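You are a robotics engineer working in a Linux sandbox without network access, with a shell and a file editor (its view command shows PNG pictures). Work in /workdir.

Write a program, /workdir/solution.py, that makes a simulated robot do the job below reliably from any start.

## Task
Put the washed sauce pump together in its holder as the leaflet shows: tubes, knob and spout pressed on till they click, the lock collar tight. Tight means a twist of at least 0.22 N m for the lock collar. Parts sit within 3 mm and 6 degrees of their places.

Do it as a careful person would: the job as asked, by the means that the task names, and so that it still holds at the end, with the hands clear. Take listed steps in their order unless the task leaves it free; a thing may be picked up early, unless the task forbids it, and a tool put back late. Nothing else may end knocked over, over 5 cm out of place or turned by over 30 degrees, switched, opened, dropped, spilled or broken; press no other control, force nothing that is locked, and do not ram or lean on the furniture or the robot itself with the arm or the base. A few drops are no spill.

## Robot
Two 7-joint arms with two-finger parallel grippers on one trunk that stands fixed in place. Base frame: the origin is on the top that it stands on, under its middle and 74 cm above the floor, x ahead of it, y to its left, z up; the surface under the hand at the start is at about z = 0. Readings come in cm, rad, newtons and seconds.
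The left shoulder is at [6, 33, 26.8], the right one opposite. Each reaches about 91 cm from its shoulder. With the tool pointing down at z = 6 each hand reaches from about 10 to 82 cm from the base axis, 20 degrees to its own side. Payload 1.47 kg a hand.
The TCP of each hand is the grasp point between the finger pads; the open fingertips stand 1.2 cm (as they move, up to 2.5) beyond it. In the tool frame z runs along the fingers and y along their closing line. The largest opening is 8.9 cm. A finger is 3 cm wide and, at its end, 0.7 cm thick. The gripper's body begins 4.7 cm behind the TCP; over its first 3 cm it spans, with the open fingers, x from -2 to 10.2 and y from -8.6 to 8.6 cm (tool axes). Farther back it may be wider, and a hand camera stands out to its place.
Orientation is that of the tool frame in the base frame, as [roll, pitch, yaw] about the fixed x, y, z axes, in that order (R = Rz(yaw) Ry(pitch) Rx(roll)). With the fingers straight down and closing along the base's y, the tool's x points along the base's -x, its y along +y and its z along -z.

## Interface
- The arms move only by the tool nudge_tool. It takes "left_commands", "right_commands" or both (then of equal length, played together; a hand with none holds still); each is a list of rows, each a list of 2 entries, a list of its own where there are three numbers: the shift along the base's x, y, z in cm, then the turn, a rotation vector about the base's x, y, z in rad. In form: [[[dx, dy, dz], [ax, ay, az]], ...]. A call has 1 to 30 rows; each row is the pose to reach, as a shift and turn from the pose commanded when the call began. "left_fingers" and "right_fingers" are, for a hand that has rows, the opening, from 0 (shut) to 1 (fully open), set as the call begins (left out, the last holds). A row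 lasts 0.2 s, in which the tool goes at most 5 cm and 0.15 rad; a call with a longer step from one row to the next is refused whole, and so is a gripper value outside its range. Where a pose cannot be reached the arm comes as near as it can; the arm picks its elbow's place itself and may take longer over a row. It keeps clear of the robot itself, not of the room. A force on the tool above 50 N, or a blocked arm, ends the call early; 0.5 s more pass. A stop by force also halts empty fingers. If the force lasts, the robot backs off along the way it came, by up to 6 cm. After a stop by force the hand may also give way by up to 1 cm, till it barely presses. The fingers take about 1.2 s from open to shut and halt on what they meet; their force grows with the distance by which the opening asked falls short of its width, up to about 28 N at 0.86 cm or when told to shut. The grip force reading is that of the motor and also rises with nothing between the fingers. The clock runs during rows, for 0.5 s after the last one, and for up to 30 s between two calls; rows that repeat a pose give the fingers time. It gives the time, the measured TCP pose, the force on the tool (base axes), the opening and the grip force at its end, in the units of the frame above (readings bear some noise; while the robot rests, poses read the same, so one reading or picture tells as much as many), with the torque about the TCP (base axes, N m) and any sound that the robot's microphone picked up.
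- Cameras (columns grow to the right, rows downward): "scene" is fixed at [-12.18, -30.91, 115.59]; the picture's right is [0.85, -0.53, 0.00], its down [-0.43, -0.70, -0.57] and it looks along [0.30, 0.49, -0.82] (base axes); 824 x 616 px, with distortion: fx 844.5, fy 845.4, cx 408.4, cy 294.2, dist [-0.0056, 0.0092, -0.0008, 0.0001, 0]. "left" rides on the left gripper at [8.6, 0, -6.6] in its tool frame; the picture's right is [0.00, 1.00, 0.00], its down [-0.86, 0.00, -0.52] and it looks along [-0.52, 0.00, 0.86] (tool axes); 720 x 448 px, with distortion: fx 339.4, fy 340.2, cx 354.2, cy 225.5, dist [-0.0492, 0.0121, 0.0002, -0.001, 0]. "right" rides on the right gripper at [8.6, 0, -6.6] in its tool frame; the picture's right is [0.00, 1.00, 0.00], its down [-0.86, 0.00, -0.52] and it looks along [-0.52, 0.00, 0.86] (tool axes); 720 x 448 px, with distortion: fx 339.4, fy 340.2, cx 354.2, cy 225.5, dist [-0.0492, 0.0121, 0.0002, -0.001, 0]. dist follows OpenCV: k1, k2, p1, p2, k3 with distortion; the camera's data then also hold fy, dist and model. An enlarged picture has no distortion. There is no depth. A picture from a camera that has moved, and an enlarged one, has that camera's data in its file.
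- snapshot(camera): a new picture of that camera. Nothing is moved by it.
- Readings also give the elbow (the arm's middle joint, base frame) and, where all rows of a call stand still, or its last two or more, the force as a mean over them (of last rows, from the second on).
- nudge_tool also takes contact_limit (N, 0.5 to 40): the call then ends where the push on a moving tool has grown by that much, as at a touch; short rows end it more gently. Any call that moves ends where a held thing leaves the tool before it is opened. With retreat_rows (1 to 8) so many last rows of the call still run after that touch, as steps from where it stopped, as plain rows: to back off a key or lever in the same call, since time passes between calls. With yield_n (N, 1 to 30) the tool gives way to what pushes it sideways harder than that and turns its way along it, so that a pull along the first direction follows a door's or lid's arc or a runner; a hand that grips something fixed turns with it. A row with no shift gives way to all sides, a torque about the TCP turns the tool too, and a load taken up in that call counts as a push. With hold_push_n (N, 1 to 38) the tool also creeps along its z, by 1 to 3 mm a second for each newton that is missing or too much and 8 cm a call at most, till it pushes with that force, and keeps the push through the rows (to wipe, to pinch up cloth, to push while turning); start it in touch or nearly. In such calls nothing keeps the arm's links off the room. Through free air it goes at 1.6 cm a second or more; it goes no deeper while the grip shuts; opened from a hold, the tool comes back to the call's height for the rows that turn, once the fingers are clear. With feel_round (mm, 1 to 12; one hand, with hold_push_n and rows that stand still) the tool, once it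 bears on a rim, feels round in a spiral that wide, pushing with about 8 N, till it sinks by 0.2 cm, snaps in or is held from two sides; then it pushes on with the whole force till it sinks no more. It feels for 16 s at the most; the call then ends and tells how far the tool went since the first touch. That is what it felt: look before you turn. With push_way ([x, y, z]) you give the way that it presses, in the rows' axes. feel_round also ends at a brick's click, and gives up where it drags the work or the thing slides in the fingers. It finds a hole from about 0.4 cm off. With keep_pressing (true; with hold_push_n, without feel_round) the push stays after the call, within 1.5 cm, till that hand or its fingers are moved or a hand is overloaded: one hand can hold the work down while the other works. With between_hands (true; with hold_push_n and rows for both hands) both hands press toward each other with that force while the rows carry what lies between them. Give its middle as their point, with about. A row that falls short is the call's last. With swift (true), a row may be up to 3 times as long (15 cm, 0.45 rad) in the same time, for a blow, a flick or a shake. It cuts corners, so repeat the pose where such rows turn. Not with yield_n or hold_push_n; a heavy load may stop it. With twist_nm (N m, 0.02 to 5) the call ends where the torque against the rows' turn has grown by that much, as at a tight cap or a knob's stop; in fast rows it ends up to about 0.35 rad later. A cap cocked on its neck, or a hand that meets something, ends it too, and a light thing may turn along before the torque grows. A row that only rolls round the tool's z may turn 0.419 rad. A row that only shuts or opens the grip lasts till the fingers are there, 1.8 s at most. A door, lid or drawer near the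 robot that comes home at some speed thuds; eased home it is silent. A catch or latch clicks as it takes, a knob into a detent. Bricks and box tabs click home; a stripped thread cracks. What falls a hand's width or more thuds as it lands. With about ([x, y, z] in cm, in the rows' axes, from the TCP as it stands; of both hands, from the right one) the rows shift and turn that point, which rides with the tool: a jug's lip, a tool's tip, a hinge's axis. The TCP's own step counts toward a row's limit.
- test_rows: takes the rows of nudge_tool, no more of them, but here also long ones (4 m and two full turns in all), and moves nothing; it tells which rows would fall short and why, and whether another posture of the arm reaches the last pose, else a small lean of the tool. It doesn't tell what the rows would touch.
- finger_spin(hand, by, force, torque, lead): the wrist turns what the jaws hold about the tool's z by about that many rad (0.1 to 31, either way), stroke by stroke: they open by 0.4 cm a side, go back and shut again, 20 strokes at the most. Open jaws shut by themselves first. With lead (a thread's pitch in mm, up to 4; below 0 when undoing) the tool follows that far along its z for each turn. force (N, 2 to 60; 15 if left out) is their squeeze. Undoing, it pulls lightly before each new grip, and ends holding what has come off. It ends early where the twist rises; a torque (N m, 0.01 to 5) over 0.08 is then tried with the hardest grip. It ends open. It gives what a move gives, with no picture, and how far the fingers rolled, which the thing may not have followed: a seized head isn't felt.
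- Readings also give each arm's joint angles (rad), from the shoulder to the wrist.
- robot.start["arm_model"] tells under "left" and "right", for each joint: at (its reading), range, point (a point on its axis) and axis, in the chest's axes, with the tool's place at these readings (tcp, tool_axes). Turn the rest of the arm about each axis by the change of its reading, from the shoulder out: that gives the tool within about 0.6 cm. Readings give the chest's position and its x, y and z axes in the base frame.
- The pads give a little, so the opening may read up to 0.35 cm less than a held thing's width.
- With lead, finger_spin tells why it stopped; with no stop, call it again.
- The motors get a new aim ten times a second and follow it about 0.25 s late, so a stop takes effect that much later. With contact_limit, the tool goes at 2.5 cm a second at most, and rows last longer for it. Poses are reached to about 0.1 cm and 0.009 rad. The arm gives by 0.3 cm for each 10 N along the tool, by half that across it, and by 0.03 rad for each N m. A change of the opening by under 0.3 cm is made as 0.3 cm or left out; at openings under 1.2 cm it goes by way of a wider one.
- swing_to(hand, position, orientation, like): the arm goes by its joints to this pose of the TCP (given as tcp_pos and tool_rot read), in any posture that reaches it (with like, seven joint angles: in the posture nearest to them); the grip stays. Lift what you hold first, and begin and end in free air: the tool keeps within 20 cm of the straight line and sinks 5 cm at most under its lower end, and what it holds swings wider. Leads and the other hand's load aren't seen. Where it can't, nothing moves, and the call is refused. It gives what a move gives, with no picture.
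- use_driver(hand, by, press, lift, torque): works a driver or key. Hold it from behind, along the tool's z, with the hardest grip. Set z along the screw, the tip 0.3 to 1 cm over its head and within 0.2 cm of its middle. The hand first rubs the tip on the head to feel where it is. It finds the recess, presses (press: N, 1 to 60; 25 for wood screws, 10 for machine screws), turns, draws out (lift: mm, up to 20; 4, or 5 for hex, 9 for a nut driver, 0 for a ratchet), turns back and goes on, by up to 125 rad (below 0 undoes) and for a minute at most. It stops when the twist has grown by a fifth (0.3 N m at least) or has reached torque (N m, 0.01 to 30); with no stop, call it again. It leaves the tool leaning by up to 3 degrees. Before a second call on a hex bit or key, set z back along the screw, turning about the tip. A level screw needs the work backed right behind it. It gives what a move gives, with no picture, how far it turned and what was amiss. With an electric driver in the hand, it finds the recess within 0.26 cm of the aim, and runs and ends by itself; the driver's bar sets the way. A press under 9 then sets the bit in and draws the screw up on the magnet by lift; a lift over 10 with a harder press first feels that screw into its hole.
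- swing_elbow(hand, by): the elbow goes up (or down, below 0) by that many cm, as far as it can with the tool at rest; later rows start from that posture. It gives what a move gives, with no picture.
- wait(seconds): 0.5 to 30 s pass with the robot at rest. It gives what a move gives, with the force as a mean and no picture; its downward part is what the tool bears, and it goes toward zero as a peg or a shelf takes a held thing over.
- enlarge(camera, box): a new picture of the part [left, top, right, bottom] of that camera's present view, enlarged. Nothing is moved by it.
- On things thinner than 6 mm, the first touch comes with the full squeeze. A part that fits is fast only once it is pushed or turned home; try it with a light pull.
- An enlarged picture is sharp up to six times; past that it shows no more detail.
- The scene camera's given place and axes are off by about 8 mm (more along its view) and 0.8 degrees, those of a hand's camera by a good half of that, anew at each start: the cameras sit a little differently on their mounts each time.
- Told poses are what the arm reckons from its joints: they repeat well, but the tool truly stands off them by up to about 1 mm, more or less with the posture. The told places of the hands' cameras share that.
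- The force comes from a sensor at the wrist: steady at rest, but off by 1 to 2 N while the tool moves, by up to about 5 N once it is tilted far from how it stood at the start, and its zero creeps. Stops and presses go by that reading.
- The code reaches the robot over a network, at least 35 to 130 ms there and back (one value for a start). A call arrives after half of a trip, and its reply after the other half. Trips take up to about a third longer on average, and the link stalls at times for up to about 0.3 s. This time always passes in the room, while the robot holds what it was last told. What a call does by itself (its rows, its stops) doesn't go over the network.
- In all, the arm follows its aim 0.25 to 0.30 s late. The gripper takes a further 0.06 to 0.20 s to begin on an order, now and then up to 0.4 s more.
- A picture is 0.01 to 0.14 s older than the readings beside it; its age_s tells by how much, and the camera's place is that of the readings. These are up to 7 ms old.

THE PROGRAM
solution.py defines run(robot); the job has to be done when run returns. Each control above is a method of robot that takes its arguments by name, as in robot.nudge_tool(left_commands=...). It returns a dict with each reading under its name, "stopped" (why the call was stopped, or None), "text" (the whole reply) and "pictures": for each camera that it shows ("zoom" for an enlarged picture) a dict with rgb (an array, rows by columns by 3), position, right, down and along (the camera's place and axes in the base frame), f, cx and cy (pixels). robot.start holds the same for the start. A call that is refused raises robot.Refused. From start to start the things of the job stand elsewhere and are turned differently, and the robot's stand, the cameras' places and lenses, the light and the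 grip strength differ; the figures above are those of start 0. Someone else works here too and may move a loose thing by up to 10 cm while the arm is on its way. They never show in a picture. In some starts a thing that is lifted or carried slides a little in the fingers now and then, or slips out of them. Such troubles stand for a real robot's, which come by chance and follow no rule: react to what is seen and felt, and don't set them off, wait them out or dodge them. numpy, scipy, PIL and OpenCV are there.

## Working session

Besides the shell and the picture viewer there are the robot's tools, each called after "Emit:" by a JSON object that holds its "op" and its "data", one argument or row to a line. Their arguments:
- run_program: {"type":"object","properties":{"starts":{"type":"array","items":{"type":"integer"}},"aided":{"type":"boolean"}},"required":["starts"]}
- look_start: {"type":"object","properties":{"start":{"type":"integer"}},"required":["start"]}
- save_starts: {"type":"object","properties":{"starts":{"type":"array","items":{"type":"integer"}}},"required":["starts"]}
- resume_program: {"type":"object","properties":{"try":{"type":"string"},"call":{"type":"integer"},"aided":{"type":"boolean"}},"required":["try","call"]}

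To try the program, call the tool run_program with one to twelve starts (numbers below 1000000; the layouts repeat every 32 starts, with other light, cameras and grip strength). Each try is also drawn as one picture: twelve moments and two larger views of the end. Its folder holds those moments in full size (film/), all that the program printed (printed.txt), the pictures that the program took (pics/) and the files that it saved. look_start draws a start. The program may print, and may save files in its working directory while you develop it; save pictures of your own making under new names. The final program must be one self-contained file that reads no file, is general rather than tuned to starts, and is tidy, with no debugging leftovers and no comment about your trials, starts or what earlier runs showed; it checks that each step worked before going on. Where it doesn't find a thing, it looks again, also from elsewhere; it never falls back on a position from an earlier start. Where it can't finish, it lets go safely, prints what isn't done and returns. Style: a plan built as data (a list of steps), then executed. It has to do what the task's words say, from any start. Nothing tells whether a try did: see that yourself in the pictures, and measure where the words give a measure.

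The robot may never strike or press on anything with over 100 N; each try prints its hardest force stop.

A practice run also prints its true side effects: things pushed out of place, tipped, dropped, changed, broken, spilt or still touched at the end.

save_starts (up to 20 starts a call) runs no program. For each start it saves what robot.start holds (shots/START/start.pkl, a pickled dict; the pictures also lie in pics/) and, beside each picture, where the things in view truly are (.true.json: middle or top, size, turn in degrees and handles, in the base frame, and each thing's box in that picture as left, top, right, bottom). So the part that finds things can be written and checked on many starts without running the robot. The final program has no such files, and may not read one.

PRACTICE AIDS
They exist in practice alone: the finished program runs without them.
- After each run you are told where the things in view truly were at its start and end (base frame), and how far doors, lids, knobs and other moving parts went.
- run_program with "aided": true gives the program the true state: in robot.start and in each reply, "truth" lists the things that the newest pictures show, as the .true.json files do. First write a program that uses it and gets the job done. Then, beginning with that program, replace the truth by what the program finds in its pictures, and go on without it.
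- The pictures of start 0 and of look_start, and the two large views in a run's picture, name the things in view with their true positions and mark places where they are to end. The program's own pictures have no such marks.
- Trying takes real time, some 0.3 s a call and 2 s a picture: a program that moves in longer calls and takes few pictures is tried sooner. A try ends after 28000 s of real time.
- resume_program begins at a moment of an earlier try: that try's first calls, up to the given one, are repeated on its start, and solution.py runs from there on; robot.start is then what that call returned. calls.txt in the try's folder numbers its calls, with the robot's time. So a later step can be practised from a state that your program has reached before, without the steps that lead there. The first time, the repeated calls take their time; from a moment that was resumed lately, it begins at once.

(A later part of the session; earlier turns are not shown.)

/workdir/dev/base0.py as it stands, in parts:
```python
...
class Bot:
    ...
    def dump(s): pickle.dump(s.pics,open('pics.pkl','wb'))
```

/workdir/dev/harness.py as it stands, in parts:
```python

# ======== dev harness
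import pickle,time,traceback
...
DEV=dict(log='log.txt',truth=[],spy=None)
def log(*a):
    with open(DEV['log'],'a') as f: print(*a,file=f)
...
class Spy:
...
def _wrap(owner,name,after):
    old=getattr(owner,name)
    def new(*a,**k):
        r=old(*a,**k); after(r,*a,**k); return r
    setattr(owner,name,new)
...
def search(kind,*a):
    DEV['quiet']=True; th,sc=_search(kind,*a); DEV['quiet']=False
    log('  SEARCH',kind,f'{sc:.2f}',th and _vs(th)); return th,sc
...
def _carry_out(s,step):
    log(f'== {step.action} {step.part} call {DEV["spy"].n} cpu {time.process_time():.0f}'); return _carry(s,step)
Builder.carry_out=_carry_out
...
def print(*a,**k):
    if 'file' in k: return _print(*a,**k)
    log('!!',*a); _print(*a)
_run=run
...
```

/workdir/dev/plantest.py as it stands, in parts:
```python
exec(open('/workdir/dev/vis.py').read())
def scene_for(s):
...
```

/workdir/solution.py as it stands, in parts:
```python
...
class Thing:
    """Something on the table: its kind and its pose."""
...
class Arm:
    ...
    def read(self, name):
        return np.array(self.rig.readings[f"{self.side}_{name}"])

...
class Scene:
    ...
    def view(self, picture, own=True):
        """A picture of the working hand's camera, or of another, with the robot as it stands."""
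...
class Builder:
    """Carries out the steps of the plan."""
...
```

Emit:
{"op": "run_program", "data": {
  "starts": [160,161,162,163],
  "aided": true
}}

```text
start 160: the program ran to its end; ended at 1352 s after 999 calls; force stops 0; side effects: none; picture: runs/018_start160/film.png
truly, at the start (base frame, cm): valve ball middle [22.4, 33.7, 0.7], turned 94.0 degrees; valve ball middle [42.6, 39.8, 0.7], turned 24.0 degrees; return spring middle [45.6, 34.1, 2.3], turned 35.0 degrees; plunger middle [33.8, 58.1, 5.8], turned 161.0 degrees; pump cover middle [28.1, 3.6, 0.4], turned -93.0 degrees; portion ring middle [9.1, 11.2, 0.6], turned 72.0 degrees; portion ring middle [22.5, 17.2, 0.6], turned -104.0 degrees; pump barrel middle [18.1, 58.8, 2.1], turned 114.0 degrees; outlet tube middle [44.5, 47.5, 6.8], turned -90.0 degrees; lock collar middle [43.2, 18.9, 0.9], turned -96.0 degrees; red knob middle [28.8, 15.5, 1.5], turned -171.0 degrees; swivel spout middle [45.6, 3.6, 1.6], turned 8.0 degrees; sauce pump leaflet middle [61.4, 31.5, 13.3], turned -90.0 degrees; valve foot middle [30.0, 31.5, 2.3], turned -90.0 degrees; brass rinse nozzle middle [40.0, -11.5, 1.8], turned -90.0 degrees; grey wash jet middle [35.0, -11.5, 1.8], turned -90.0 degrees
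truly, at the end (base frame, cm): valve ball middle [30.2, 28.5, 3.3], turned -134.0 degrees; valve ball middle [30.2, 33.5, 3.3], turned -171.0 degrees; return spring middle [30.1, 33.8, 6.4], turned -140.0 degrees; plunger middle [30.2, 33.6, 13.6], turned -16.0 degrees; pump cover middle [30.1, 31.5, 11.0], turned -93.0 degrees; portion ring middle [30.2, 33.6, 14.8], turned 61.0 degrees; portion ring middle [30.2, 33.6, 13.6], turned 152.0 degrees; pump barrel middle [30.2, 33.5, 7.6], turned 75.0 degrees; outlet tube middle [30.0, 28.5, 8.6], turned 166.0 degrees; lock collar middle [30.3, 33.6, 12.2], turned 72.0 degrees; red knob middle [30.2, 33.6, 18.9], turned 129.0 degrees; swivel spout middle [29.9, 25.7, 14.8], turned -92.0 degrees; valve foot middle [30.0, 31.5, 2.3], turned -90.0 degrees; sauce pump leaflet middle [61.4, 31.5, 13.3], turned -90.0 degrees
lay_ready barrel: the barrel is not where it was
lay_ready ring 2: the ring could not be laid ready
lay_ready ring 2: the ring could not be laid ready
the pump is put together

start 161: the program ran to its end; ended at 940 s after 675 calls; force stops 1, the hardest at 50 N; side effects: none; picture: runs/018_start161/film.png
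truly, at the start (base frame, cm): valve ball middle [26.5, 51.8, 1.7], turned -127.0 degrees; valve ball middle [43.0, 57.6, 1.5], turned -3.0 degrees; return spring middle [10.7, 60.1, 2.3], turned 20.0 degrees; plunger middle [16.2, 57.9, 5.0], turned -7.0 degrees; pump cover middle [17.8, 39.8, 0.4], turned -178.0 degrees; portion ring middle [25.1, 19.2, 0.6], turned 45.0 degrees; portion ring middle [19.3, 18.3, 0.6], turned -164.0 degrees; pump barrel middle [27.0, 62.1, 2.8], turned 116.0 degrees; outlet tube middle [44.5, 52.5, 6.8], turned -90.0 degrees; lock collar middle [32.8, 4.0, 0.9], turned 71.0 degrees; red knob middle [32.6, 22.9, 1.5], turned 160.0 degrees; swivel spout middle [46.1, 42.6, 1.6], turned 127.0 degrees; brass rinse nozzle middle [40.0, -6.5, 1.8], turned -90.0 degrees; grey wash jet middle [35.0, -6.5, 1.8], turned -90.0 degrees; grey wash jet middle [45.0, -6.5, 1.8], turned -90.0 degrees; brass rinse nozzle middle [30.0, -6.5, 1.8], turned -90.0 degrees
truly, at the end (base frame, cm): valve ball middle [29.9, 33.5, 3.3], turned 23.0 degrees; valve ball middle [30.0, 38.5, 3.3], turned -19.0 degrees; return spring middle [30.2, 38.7, 6.4], turned 100.0 degrees; plunger middle [30.1, 38.5, 13.6], turned 98.0 degrees; pump cover middle [30.1, 36.5, 10.9], turned -92.0 degrees; portion ring middle [30.1, 38.6, 14.8], turned -85.0 degrees; portion ring middle [30.1, 38.6, 13.6], turned 34.0 degrees; pump barrel middle [30.1, 38.5, 7.6], turned 87.0 degrees; outlet tube middle [30.0, 33.5, 8.6], turned -150.0 degrees; lock collar middle [30.1, 38.5, 12.2], turned -118.0 degrees; red knob middle [30.1, 38.5, 18.9], turned 84.0 degrees; swivel spout middle [30.0, 30.7, 14.8], turned -90.0 degrees; valve foot middle [30.0, 36.5, 2.3], turned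 -91.0 degrees; sauce pump leaflet middle [61.4, 36.5, 13.3], turned -90.0 degrees
the pump is put together

start 162: the program ran to its end; ended at 150 s after 105 calls; force stops 0; side effects: none; picture: runs/018_start162/film.png
truly, at the start (base frame, cm): valve ball middle [40.6, 40.1, 0.7], turned -103.0 degrees; valve ball middle [33.4, 36.7, 0.7], turned 96.0 degrees; return spring middle [33.3, 11.1, 2.3], turned 109.0 degrees; plunger middle [26.7, -14.3, 5.0], turned -43.0 degrees; pump cover middle [41.9, 8.1, 1.4], turned 90.0 degrees; portion ring middle [30.6, -4.3, 0.6], turned 156.0 degrees; portion ring middle [40.7, -4.1, 0.6], turned 95.0 degrees; pump barrel middle [20.4, 31.8, 2.8], turned 92.0 degrees; outlet tube middle [39.5, 22.5, 6.8], turned -90.0 degrees; lock collar middle [14.4, 12.8, 0.9], turned 95.0 degrees; red knob middle [22.9, -5.1, 1.5], turned 126.0 degrees; swivel spout middle [14.7, -14.6, 1.6], turned -26.0 degrees; sauce pump leaflet middle [56.4, 6.5, 13.3], turned -90.0 degrees; valve foot middle [25.0, 6.5, 2.3], turned -90.0 degrees; grey wash jet middle [40.0, -36.5, 1.8], turned -90.0 degrees
truly, at the end (base frame, cm): valve ball middle [33.4, 36.7, 0.7], turned 96.0 degrees; return spring middle [14.1, -6.1, 2.3], turned 74.0 degrees; plunger middle [26.7, -14.3, 5.0], turned -43.0 degrees; pump cover middle [41.9, 8.1, 1.4], turned 90.0 degrees; portion ring middle [30.6, -4.3, 0.6], turned 156.0 degrees; portion ring middle [39.4, -5.6, 0.6], turned -55.0 degrees; pump barrel middle [20.4, 31.8, 2.8], turned 92.0 degrees; outlet tube middle [39.5, 22.5, 6.8], turned -90.0 degrees; lock collar middle [14.4, 12.8, 0.9], turned 95.0 degrees; red knob middle [22.9, -5.1, 1.5], turned 126.0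 degrees; swivel spout middle [14.7, -14.6, 1.6], turned -26.0 degrees; sauce pump leaflet middle [56.4, 6.5, 13.3], turned -90.0 degrees; valve foot middle [25.0, 6.5, 2.3], turned -90.0 degrees; wide wash arm middle [18.5, -65.5, 1.2], turned -90.0 degrees; grey wash jet middle [40.0, -36.5, 1.8], turned -90.0 degrees; brass rinse nozzle middle [35.0, -36.5, 1.8], turned -90.0 degrees
lay_ready cover: no grasp was found for the cover
lay_ready cover: no grasp was found for the cover
lay_ready cover: no grasp was found for the cover
lay_ready cover: no grasp was found for the cover
lay_ready cover: no grasp was found for the cover
lay_ready cover: no grasp was found for the cover
not done: ball 1, ball 2, barrel, tube, spring, plunger, cover, collar, ring 1, ring 2, knob, spout

start 163: the program ran to its end; ended at 450 s after 640 calls; force stops 0; side effects: none; picture: runs/018_start163/film.png
truly, at the start (base frame, cm): valve ball middle [54.9, 57.9, 0.7], turned -142.0 degrees; valve ball middle [30.6, 57.4, 1.5], turned -40.0 degrees; return spring middle [29.4, 18.8, 2.3], turned 61.0 degrees; pump cover middle [40.2, 35.4, 1.6], turned 125.0 degrees; portion ring middle [9.9, 11.4, 0.6], turned -38.0 degrees; portion ring middle [15.9, 10.0, 0.6], turned -88.0 degrees; pump barrel middle [42.4, 59.4, 2.5], turned 41.0 degrees; outlet tube middle [44.5, 47.5, 6.8], turned -90.0 degrees; lock collar middle [20.2, 34.2, 0.9], turned -137.0 degrees; red knob middle [34.0, 10.6, 1.5], turned 125.0 degrees; swivel spout middle [25.3, 11.7, 1.6], turned 15.0 degrees; grey wash jet middle [45.0, -11.5, 1.8], turned -90.0 degrees; brass rinse nozzle middle [40.0, -11.5, 1.8], turned -90.0 degrees; grey wash jet middle [35.0, -11.5, 1.8], turned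 -90.0 degrees; brass rinse nozzle middle [45.0, -16.5, 1.8], turned -90.0 degrees; grey wash jet middle [40.0, -16.5, 1.8], turned -90.0 degrees
truly, at the end (base frame, cm): valve ball middle [20.2, 2.3, 0.7], turned -36.0 degrees; valve ball middle [30.6, 57.4, 1.5], turned -40.0 degrees; return spring middle [29.2, 2.4, 2.3], turned -28.0 degrees; plunger middle [15.8, 58.7, 5.0], turned 77.0 degrees; pump cover middle [44.1, 2.3, 0.4], turned 0.0 degrees; portion ring middle [9.9, 11.4, 0.6], turned -38.0 degrees; portion ring middle [15.9, 10.0, 0.6], turned -88.0 degrees; pump barrel middle [42.4, 17.2, 5.0], turned -118.0 degrees; outlet tube middle [44.5, 47.5, 6.8], turned -90.0 degrees; lock collar middle [15.8, -3.7, 0.9], turned 92.0 degrees; red knob middle [34.0, 10.6, 1.5], turned 125.0 degrees; swivel spout middle [25.3, 11.7, 1.6], turned 15.0 degrees; blue drive jet middle [25.0, -11.5, 1.8], turned -90.0 degrees; brass rinse nozzle middle [25.0, -16.5, 1.8], turned -90.0 degrees; brass rinse nozzle middle [30.0, -11.5, 1.8], turned -90.0 degrees; grey wash jet middle [30.0, -16.5, 1.8], turned -90.0 degrees
lay_ready collar: the left arm was stopped: out of reach
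lay_ready ring 1: no grasp was found for the cover
lay_ready ring 1: no grasp was found for the cover
lay_ready ring 1: no grasp was found for the cover
lay_ready ring 1: no grasp was found for the cover
lay_ready ring 1: no grasp was found for the cover
lay_ready ring 1: no grasp was found for the cover
not done: ball 1, ball 2, barrel, tube, spring, plunger, cover, collar, ring 1, ring 2, knob, spout
```

View /workdir/runs/018_start160/film.png

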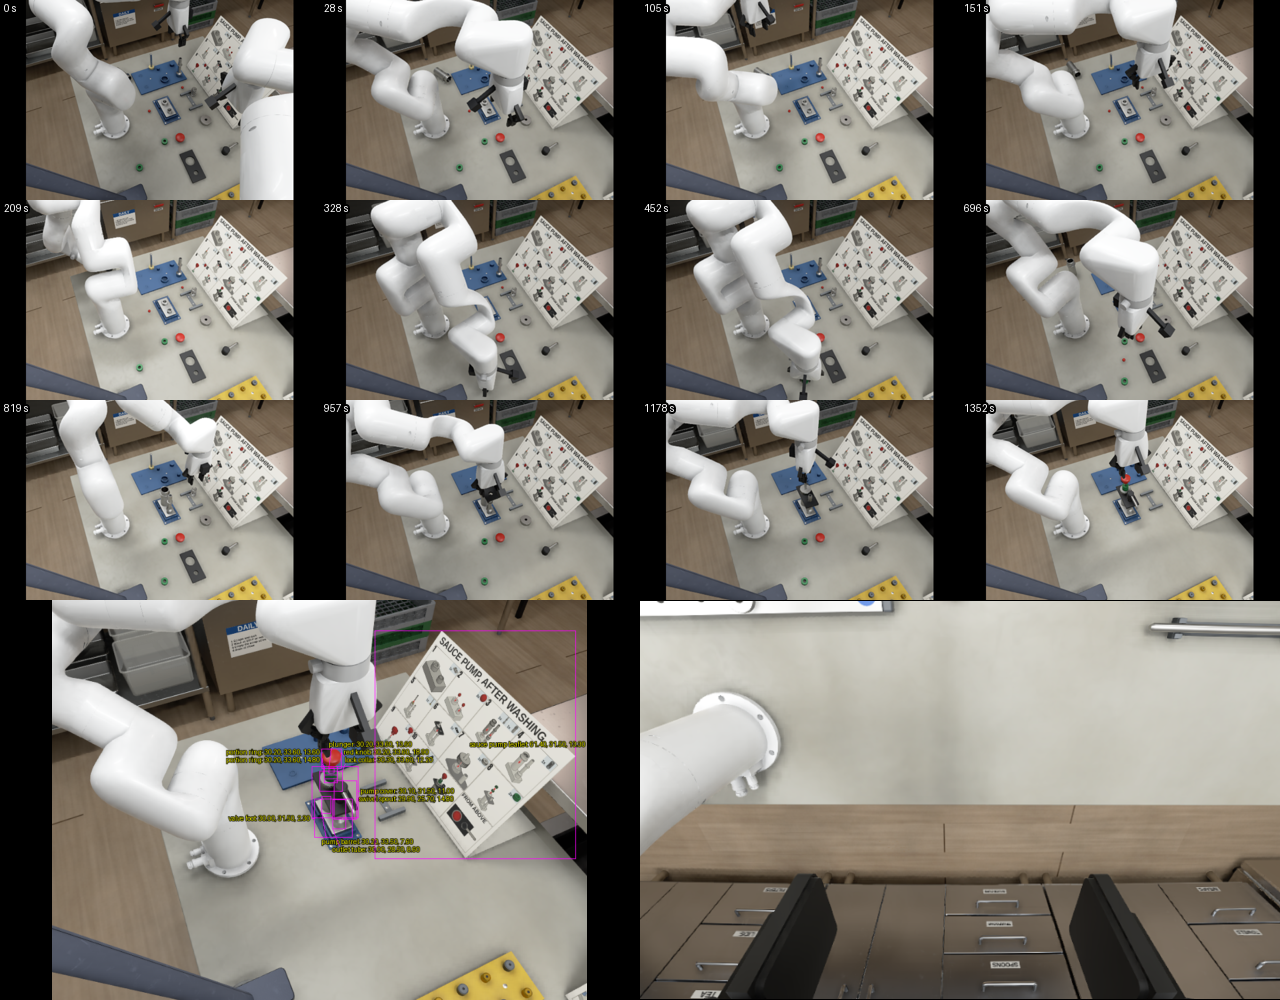

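```bash
cd /workdir; for s in 160 161; do echo "#### $s"; sed -n '/== drop_in ball 1/,$p' runs/018_start$s/log.txt | grep "^==\|  fit\|LOWER\|LINEUP\|!!\|END\|snap'" | cut -c1-170 | grep -v "^  fit.*XXX" > /tmp/l$s.txt; done; awk 'NR<=200' /tmp/l160.txt | sed -e 's/ at \[[^]]*\]//' | cut -c1-130 | head -120
```

```text
#### 160
#### 161
== drop_in ball 1 call 487 cpu 77
  fit ball q 0.78 moved [ 0.04 -0.03 -0.12] [0.1 0.  0. ] lean 0.1 err [-0.03  0.14 -0.17] tilt 0
  fit ball q 0.76 moved [-0.04  0.07  0.  ] [ 0.  0. -0.] lean 0.0 err [-0.07  0.21 -0.05] tilt 0
  fit ball q 0.74 moved [ 0.17  0.   -0.  ] [ 0.  -0.   0.1] lean 0.1 err [-0.15  0.13 -0.07] tilt 0
  fit ball q 0.76 moved [-0.01  0.01 -0.01] [0. 0. 0.] lean 0.1 err [-0.01  0.09 -0.04] tilt 0
  fit foot q 0.81 moved [ 0.03 -0.04 -0.  ] [-0.   0.  -0.1] lean 0.0 err [-0.06  0.11 -0.05] tilt 0
  LINEUP ball 1 (0, 0) held [29.92 33.64  4.52] aim [29.97 33.61  4.52]
  LOWER ball 1 True height 1.38
  fit ball q 0.68 moved [-0.02 -0.01 -0.1 ] [-0.  0.  0.] lean 0.0 err [-0.08  0.1  -0.1 ] tilt 151
== drop_in ball 2 call 520 cpu 78
  fit ball q 0.79 moved [-0.08  0.09 -0.13] [-0.1 -0.   0. ] lean 0.1 err [-0.11  0.19 -0.18] tilt 11
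  fit ball q 0.74 moved [ 0.03 -0.05  0.  ] [0. 0. 0.] lean 0.0 err [-0.08  0.13 -0.05] tilt 11
  fit ball q 0.73 moved [-0.   -0.29 -0.  ] [ 0.   0.  -0.3] lean 0.3 err [-0.03  0.21 -0.17] tilt 11
  fit ball q 0.71 moved [-0.01  0.01  0.01] [ 0.   0.  -0.1] lean 0.1 err [-0.08  0.22 -0.16] tilt 11
  fit foot q 0.79 moved [ 0.01  0.02 -0.  ] [-0.   0.   0.1] lean 0.0 err [-0.05  0.13 -0.05] tilt 0
  LINEUP ball 2 (0, 0) held [29.92 28.57  4.53] aim [29.98 28.64  4.53]
  LOWER ball 2 True height 1.40
  fit ball q 0.70 moved [-0.06  0.    0.  ] [0. 0. 0.] lean 0.0 err [-0.1   0.13  0.  ] tilt 86
== press_on barrel call 548 cpu 79
  fit barrel q 0.67 moved [-0.05 -0.05 -0.18] [-0.4  0.1  0. ] lean 0.4 err [-0.04  0.1  -0.23] tilt 0
  fit barrel q 0.55 moved [0.   0.01 0.  ] [-0.  0.  0.] lean 0.0 err [-0.03  0.11 -0.05] tilt 0
  fit barrel q 0.60 moved [ 0.16 -0.11  0.01] [ 0.1 -0.2  0.4] lean 0.3 err [-0.09  0.1  -0.24] tilt 0
  fit barrel q 0.80 moved [-0.01 -0.02  0.01] [-0.1  0.1  0. ] lean 0.2 err [-0.04  0.22 -0.12] tilt 0
  fit foot q 0.74 moved [-0.01  0.02 -0.  ] [-0.  0. -0.] lean 0.0 err [-0.06  0.14 -0.05] tilt 0
  LINEUP barrel (0, 0) held [29.9  33.64  4.59] aim [30.02 33.65  4.59]
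  LOWER barrel True height 0.88
578 t760 nul 3  p 30.01 33.53 13.02 r -3.133 -0.002 -1.567 F -1.6 -0.2 13.5 M 0.02 0.15 0.01 w 3.52  {'heard': 'snap'}
  fit barrel q 0.76 moved [ 0.08  0.1  -0.07] [-0.5  0.2 -0.3] lean 0.5 err [-0.13  0.1  -0.12] tilt 1
== press_on tube call 583 cpu 80
  fit tube q 0.75 moved [-0.01 -0.   -0.08] [-0.3  1.1 -0. ] lean 1.0 err [-0.1   0.12 -0.08] tilt 0
  fit tube q 0.66 moved [-0.02 -0.    0.  ] [-0. -0. -0.] lean 0.0 err [-0.12  0.12  0.  ] tilt 0
  fit tube q 0.74 moved [ 0.12 -0.16 -0.  ] [-0.2  0.   0.1] lean 1.2 err [-0.13  0.12 -0.07] tilt 0
  fit tube q 0.63 moved [ 0.01 -0.06  0.07] [-1.1 -0.1  0.1] lean 1.0 err [-0.1   0.19  0.01] tilt 2
  fit foot q 0.74 moved [ 0.01 -0.01 -0.  ] [-0.   0.  -0.1] lean 0.0 err [-0.05  0.14 -0.05] tilt 0
  LINEUP tube (0, 0) held [29.99 28.69  4.48] aim [29.87 28.63  4.48]
  LOWER tube True height 1.16
618 t807 nul 3  p 30.05 28.44 13.02 r -3.131 0.017 -1.567 F -2.5 -0.4 25.7 M 0.09 0.32 0.0 w 1.56  {'heard': 'snap'}
  fit tube q 0.59 moved [0.08 0.07 0.1 ] [ 0.9  0.1 -0.1] lean 0.9 err [-0.06  0.07  0.1 ] tilt 0
== drop_in spring call 623 cpu 81
  fit spring q 0.73 moved [0.03 0.07 0.09] [-0.5  0.4  0.1] lean 0.6 err [-0.06  0.18  0.04] tilt 0
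  fit spring q 0.71 moved [ 0.01 -0.04  0.  ] [-0.  0.  0.] lean 0.0 err [-0.06  0.14 -0.05] tilt 0
  fit spring q 0.76 moved [0.16 0.02 0.  ] [ 0.1  0.  -0.3] lean 0.1 err [-0.12  0.24 -0.02] tilt 0
  fit spring q 0.72 moved [0.   0.02 0.01] [ 0.7 -0.  -0. ] lean 0.9 err [-0.01  0.07  0.05] tilt 0
  fit barrel q 0.79 moved [ 0.06  0.18 -0.  ] [-0.   0.1 -0. ] lean 0.1 err [-0.04  0.19 -0.05] tilt 1
  LINEUP spring (0, 0) held [29.94 33.82 12.93] aim [29.98 33.76 12.93]
  LOWER spring True height 5.38
  fit spring q 0.56 moved [ 0.01 -0.01 -0.08] [0. 0. 0.] lean 0.0 err [-0.14 -0.17 -0.13] tilt 0
== slide_on plunger call 656 cpu 83
  fit plunger q 0.86 moved [ 0.02 -0.07 -0.17] [ 0.  0. -0.] lean 0.0 err [-0.1   0.05 -0.17] tilt 0
  fit plunger q 0.80 moved [0.   0.09 0.  ] [-0.  0.  0.] lean 0.0 err [-0.1   0.14  0.  ] tilt 0
  fit plunger q 0.88 moved [ 0.17 -0.1   0.  ] [ 0.4 -0.2  0.1] lean 0.4 err [-0.03  0.02 -0.17] tilt 0
  fit plunger q 0.84 moved [ 0.01  0.   -0.  ] [-0.1 -0.1  0. ] lean 0.2 err [-0.03  0.26 -0.24] tilt 0
  fit barrel q 0.77 moved [0.02 0.   0.  ] [-0.   0.2  0. ] lean 0.3 err [-0.12  0.19 -0.05] tilt 1
  LINEUP plunger (0, 0) held [29.98 33.86 12.94] aim [30.04 33.79 12.94]
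  LOWER plunger True height -0.20
  fit plunger q 0.76 moved [0.15 0.04 0.15] [ 0.2  0.3 -0.1] lean 0.3 err [-0.1  -0.03  0.15] tilt 0
== slide_on cover call 691 cpu 84
  fit cover q 0.93 moved [ 0.04  0.03 -0.11] [-0.   0.2  0. ] lean 0.2 err [-0.04  0.23 -0.11] tilt 0
  fit cover q 0.84 moved [-0.   -0.06  0.  ] [0.  0.  0.1] lean 0.0 err [-0.04  0.17  0.  ] tilt 0
  fit cover q 0.92 moved [-0.16 -0.19 -0.01] [ 0.1  0.  -0. ] lean 0.2 err [-0.01  0.22 -0.08] tilt 0
  fit cover q 0.89 moved [ 0.01  0.02 -0.02] [ 0.2 -0.  -0. ] lean 0.4 err [-0.06  0.22 -0.12] tilt 0
  fit tube q 0.40 moved [-0.02 -0.04 -0.  ] [-0.  0.  0.] lean 0.0 err [-0.16 -0.15 -0.  ] tilt 0
  fit barrel q 0.72 moved [ 0.08 -0.02  0.  ] [-0.   0.2  0. ] lean 0.5 err [-0.04  0.18 -0.05] tilt 1
  LINEUP cover (0, 0) held [29.85 31.47 19.  ] aim [29.87 31.4  19.  ]
  LOWER cover False height 3.96
  fit cover q 0.89 moved [-0.    0.01 -0.  ] [-0.  0.  0.] lean 0.3 err [-0.01  0.12 -0.11] tilt 0
  fit tube q 0.41 moved [-0.01 -0.02 -0.  ] [-0. -0. -0.] lean 0.0 err [-0.17 -0.17 -0.  ] tilt 0
  fit barrel q 0.74 moved [-0.03 -0.03  0.  ] [-0.1  0.2  0. ] lean 0.6 err [-0.07  0.15 -0.05] tilt 1
  LINEUP cover (0, 0) held [29.82 31.45 19.06] aim [29.91 31.46 19.06]
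  LOWER cover False height 3.96
  fit cover q 0.88 moved [-0. -0. -0.] [-0.1  0.  -0. ] lean 0.2 err [-0.02  0.2  -0.1 ] tilt 0
  fit tube q 0.39 moved [-0. -0. -0.] [-0. -0. -0.] lean 0.0 err [-0.17 -0.07 -0.  ] tilt 0
  fit barrel q 0.73 moved [-0.01 -0.01  0.  ] [-0.1  0.1  0. ] lean 0.7 err [-0.07  0.14 -0.05] tilt 1
  LINEUP cover (0, 0.1) held [29.84 31.52 19.03] aim [29.87 31.54 19.03]
  LOWER cover False height 3.94
  fit cover q 0.89 moved [0. 0. 0.] [-0.1  0.   0. ] lean 0.4 err [-0.03  0.23 -0.11] tilt 0
  fit tube q 0.39 moved [-0.01  0.03  0.  ] [ 0.  0. -0.] lean 0.0 err [-0.18 -0.04 -0.  ] tilt 0
  fit barrel q 0.75 moved [-0.02  0.03  0.  ] [-0.  0.  0.] lean 0.8 err [-0.09  0.18 -0.05] tilt 1
  LINEUP cover (0, -0.1) held [29.81 31.4  19.08] aim [29.85 31.29 19.08]
  LOWER cover True height -0.07
  fit cover q 0.85 moved [0.14 0.11 0.02] [-0.1  0.1 -0.5] lean 0.2 err [-0.11  0.14 -0.08] tilt 1
== screw_on collar call 756 cpu 86
  fit collar q 0.84 moved [ 0.02 -0.02 -0.08] [ 0.6 -0.2 -0.3] lean 0.6 err [-0.07  0.09 -0.13] tilt 0
  fit collar q 0.78 moved [0.01 0.05 0.  ] [ 0.  -0.  -0.2] lean 0.0 err [-0.06  0.13 -0.05] tilt 0
  fit collar q 0.80 moved [ 0.15 -0.04  0.  ] [-0.1  0.  -0. ] lean 0.4 err [-0.12  0.12 -0.12] tilt 0
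  fit collar q 0.75 moved [-0.01 -0.01  0.01] [-0.1 -0.   0. ] lean 0.2 err [-0.    0.13 -0.05] tilt 1
  fit plunger q 0.63 moved [ 0.17  0.08 -0.  ] [-0.8  0.5  0. ] lean 0.9 err [-0.08  0.02 -0.  ] tilt 0
  fit barrel q 0.57 moved [ 0.05 -0.02  0.  ] [ 0. -0. -0.] lean 0.8 err [-0.05  0.16 -0.05] tilt 1
  LINEUP collar (0, 0) held [30.15 33.74 19.04] aim [30.17 33.81 19.04]
  LOWER collar True height 0.54
  fit collar q 0.48 moved [ 0.16  0.08 -0.22] [0.1 0.1 0.2] lean 0.1 err [-0.19  0.12 -0.17] tilt 2
== slide_on ring 1 call 858 cpu 88
  fit ring q 0.83 moved [-0.09  0.01 -0.2 ] [-0.5  1.9 -0. ] lean 2.0 err [-0.17  0.16 -0.2 ] tilt 0
  fit ring q 0.71 moved [0.14 0.04 0.  ] [-0. -0.  0.] lean 0.0 err [-0.03  0.2   0.  ] tilt 0
  fit ring q 0.71 moved [ 0.08 -0.12 -0.01] [ 0.1 -0.2 -0. ] lean 2.0 err [-0.12  0.14 -0.17] tilt 0
  fit ring q 0.76 moved [-0.    0.01 -0.03] [-0.4 -0.  -0. ] lean 0.1 err [-0.09  0.23 -0.24] tilt 2
  fit plunger q 0.81 moved [ 0.02 -0.03 -0.  ] [0.3 0.2 0. ] lean 0.8 err [-0.06  0.09 -0.  ] tilt 1
  LINEUP ring 1 (0, 0) held [30.22 33.77 19.06] aim [30.18 33.72 19.06]
  LOWER ring 1 True height -0.27
  fit ring q 0.21 moved [ 0.16 -0.    0.11] [ 0.   0.1 -0.2] lean 0.1 err [-0.19  0.03  0.21] tilt 1
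== slide_on ring 2 call 882 cpu 89
  fit ring q 0.84 moved [-0.05  0.02 -0.21] [0.9 1.6 0.1] lean 1.8 err [-0.11  0.22 -0.21] tilt 0
  fit ring q 0.72 moved [ 0.12 -0.07  0.  ] [-0.  -0.  -0.1] lean 0.0 err [0.01 0.15 0.  ] tilt 0
  fit ring q 0.81 moved [ 0.05 -0.19 -0.01] [-0.1 -0.2 -0.2] lean 1.8 err [-0.1   0.29 -0.18] tilt 0
  fit ring q 0.76 moved [ 0.    0.01 -0.02] [-0.4 -0.  -0. ] lean 0.1 err [-0.05  0.27 -0.26] tilt 1
  fit plunger q 0.76 moved [ 0.01 -0.02 -0.  ] [ 0.1  0.1 -0. ] lean 0.8 err [-0.05  0.07 -0.  ] tilt 1
  LINEUP ring 2 (0, 0) held [30.2  33.66 19.02] aim [30.25 33.76 19.02]
  LOWER ring 2 True height -0.29
  fit ring q 0.23 moved [0.11 0.   0.1 ] [0.  0.1 0. ] lean 0.1 err [-0.24  0.04  0.2 ] tilt 1
== press_on knob call 906 cpu 90
  fit knob q 0.87 moved [ 0.    0.03 -0.08] [ 0.1  0.3 -0. ] lean 0.3 err [-0.13  0.22 -0.13] tilt 0
  fit knob q 0.86 moved [ 0.04 -0.02  0.  ] [-0.  0. -0.] lean 0.0 err [-0.09  0.19 -0.05] tilt 0
  fit knob q 0.80 moved [ 0.1  -0.23 -0.01] [ 0.1  0.1 -0.2] lean 0.4 err [-0.    0.17 -0.05] tilt 0
  fit knob q 0.77 moved [-0.    0.04 -0.05] [ 0.1 -0.  -0. ] lean 0.2 err [-0.1   0.16 -0.08] tilt 0
  fit plunger q 0.74 moved [-0.01  0.    0.  ] [-0.  -0.1 -0. ] lean 0.7 err [-0.06  0.07 -0.  ] tilt 0
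  LINEUP knob (0, 0) held [30.14 33.72 19.03] aim [30.21 33.73 19.03]
  LOWER knob True height 0.05
946 t1288 nul 3  p 30.52 33.6 22.7 r -3.122 0.0 -1.567 F -2.3 -0.3 32.5 M 0.05 0.17 0.01 w 0.0  {'heard': 'snap'}
  fit knob q 0.83 moved [-0.06  0.05 -0.06] [-0.1 -0.1  0.1] lean 0.1 err [-0.11  0.09 -0.06] tilt 0
== press_on spout call 950 cpu 92
```

```bash
cd /workdir; cat >> dev/harness.py <<'E'
def _dump(view,s,*a,**k):
    with open(DEV.get('states','states.pkl'),'ab') as f:
        pickle.dump(dict(n=DEV['spy'].n,parts={n:(p.kind,p.T) for n,p in s.parts.items()},built=set(s.built),station=s.station.T,foot=s.foot.T,leaflets=[l.T for l in s.leaflets],
                         load=s.arm.load and (s.arm.load.kind,s.arm.load.T),mount_error=s.mount_error.copy(),step=DEV.get('step'),aim=s.arm.aim),f)
_wrap(Scene,'picture',_dump)
E
sed -i "s/^    log(f'== {step.action}/    DEV['step']=step.action+' '+step.part; log(f'== {step.action}/" dev/harness.py
cat > dev/rec.py <<'E'
import pickle,cv2,glob,numpy as np
def stream(p):
    with open(p,'rb') as f:
        while True:
            try: yield pickle.load(f)
            except (EOFError,pickle.UnpicklingError): return
def unpack(r):
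    if isinstance(r,dict) and r.get('pictures'): r=dict(r); r['pictures']={n:{**p,'rgb':cv2.imdecode(p['rgb'],1)} for n,p in r['pictures'].items()}
    return r
def rdir(s): return sorted(glob.glob(f'/workdir/runs/*_start{s}'))[-1] if str(s).isdigit() else s
class Replay:
    class Refused(Exception): pass
    def __init__(s,d): s.it=stream(d+'/replies.pkl'); s.start=unpack(next(s.it))
    def __getattr__(s,name):
        def f(**k):
            n,r=next(s.it); assert n==name,(n,name)
            if isinstance(r,str): raise s.Refused(r)
            return unpack(r)
        return f
class Run:
    """Recorded run: at(n) gives (Builder with state at picture call n, view, truth)."""
    def __init__(s,start,S):
        s.d=rdir(start); s.R=list(stream(s.d+'/replies.pkl')); s.states={x['n']:x for x in stream(s.d+'/states.pkl')}; s.S=S
    def at(s,n):
        S=s.S; st=s.states[n]
        class Rb: start=unpack(s.R[0])
        B=S.Builder(Rb); sc=B.scene
        for k in (*range(1,12),n-1):
            if isinstance(s.R[k][1],dict): B.rig.readings.update({a:b for a,b in s.R[k][1].items() if a!='pictures'})
        sc.station,sc.foot=S.Thing('station',st['station']),S.Thing('foot',st['foot']); sc.leaflets=[S.Thing('leaflet',T) for T in st['leaflets']]
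        sc.parts={k:S.Thing(*p) for k,p in st['parts'].items()}; sc.built=set(st['built']); sc.mount_error[:]=st['mount_error']
        B.arm.load=st['load'] and S.Thing(*st['load']); B.arm.aim=st['aim']
        r=unpack(s.R[n][1]); return B,sc.view(list(r['pictures'].values())[0]),r.get('truth')
E
cat > /tmp/rp.py <<'E'
import sys,os; sys.path.insert(0,'/workdir/dev')
from rec import *
import types
d=rdir(sys.argv[1]); src=open(d+'/solution.py').read(); src=src[:src.index('# ======== dev harness')]+open('/workdir/dev/harness.py').read()
m=types.ModuleType('sol'); sys.modules['sol']=m; exec(src,m.__dict__); m.DEV.update(log='/tmp/rp%s.log'%sys.argv[1],states=d+'/states.pkl')
m._run(m.Spy(Replay(d),record=False))
E
export OMP_NUM_THREADS=1 OPENBLAS_NUM_THREADS=1; ls runs/018_start160; (python /tmp/rp.py 160 > /tmp/a.txt 2>&1 & python /tmp/rp.py 161 > /tmp/b.txt 2>&1; wait); tail -3 /tmp/a.txt /tmp/b.txt
for s in 160 161 162 163; do grep CALIB runs/018_start$s/log.txt; python - <<E
import re,numpy as np
L=open('/workdir/runs/018_start$s/log.txt').read().split('\n'); z=[]
for a,b in zip(L,L[1:]):
    if 'enlarge' in a and b.startswith('  fit') and 'err' in b and 'w 0' not in a:
        e=np.array(re.search(r'err \[(.*?)\]',b).group(1).split(),float); z.append(e)
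print('  first fits err median',np.median(z,0),'n',len(z))
z=[np.array(re.search(r'err \[(.*?)\]',b).group(1).split(),float) for b in L if 'SEARCH' in b and 'err' in b]
E
done; grep "LOWER\|!!\|snap'\|END\|50 N" /tmp/l161.txt | cut -c1-150
```

```text
calls.txt
film
film.png
log.txt
pics
printed.txt
replies.pkl
solution.py
  CALIB True 12 [29.92 31.64  0.  ] [ 0.23 -0.01  0.19] 1
  first fits err median [-0.1   0.19 -0.17] n 103
  CALIB True 12 [29.96 36.53  0.  ] [-0.36 -0.03 -0.69] 1
  first fits err median [-0.06  0.09 -0.07] n 67
  CALIB True 12 [25.14  6.53  0.  ] [-0.07  0.65 -0.62] 1
  first fits err median [ 0.03  -0.04  -0.165] n 6
  CALIB True 12 [29.92 31.43  0.  ] [ 0.41 -0.11 -0.1 ] 1
  first fits err median [-0.03 -0.05 -0.1 ] n 17
  LOWER ball 1 True height 1.44
  LOWER ball 2 True height 1.39
  LOWER barrel True height 0.94
291 t400 nul 3  p 30.04 38.65 13.04 r 3.141 -0.009 -1.569 F -1.7 -0.7 1.7 M -0.1 0.13 0.01 w 3.6 row 3: the force on the tool passed its limit at 50 N
  LOWER tube True height 0.96
329 t442 nul 3  p 30.1 33.56 13.06 r -3.133 0.005 -1.569 F -5.2 -4.0 20.3 M -0.14 0.32 -0.02 w 1.6  {'heard': 'snap'}
  LOWER spring True height 5.39
  LOWER plunger True height -0.01
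  LOWER cover False height 4.03
  LOWER cover True height -0.02
  LOWER collar True height 0.68
  LOWER ring 1 True height -0.27
  LOWER ring 2 True height -0.28
  LOWER knob True height 0.07
627 t884 nul 3  p 30.18 38.73 22.76 r -3.128 -0.001 -1.569 F -2.4 -0.5 20.8 M -0.15 0.13 0.0 w 0.0  {'heard': 'snap'}
  LOWER spout True height 0.11
670 t935 nul 3  p 29.89 33.54 18.78 r -3.135 -0.004 -1.571 F -2.8 -0.6 23.4 M -0.05 0.19 0.01 w 0.0  {'heard': 'snap'}
!! the pump is put together
END cpu 73tail: option used in invalid context -- 3
```

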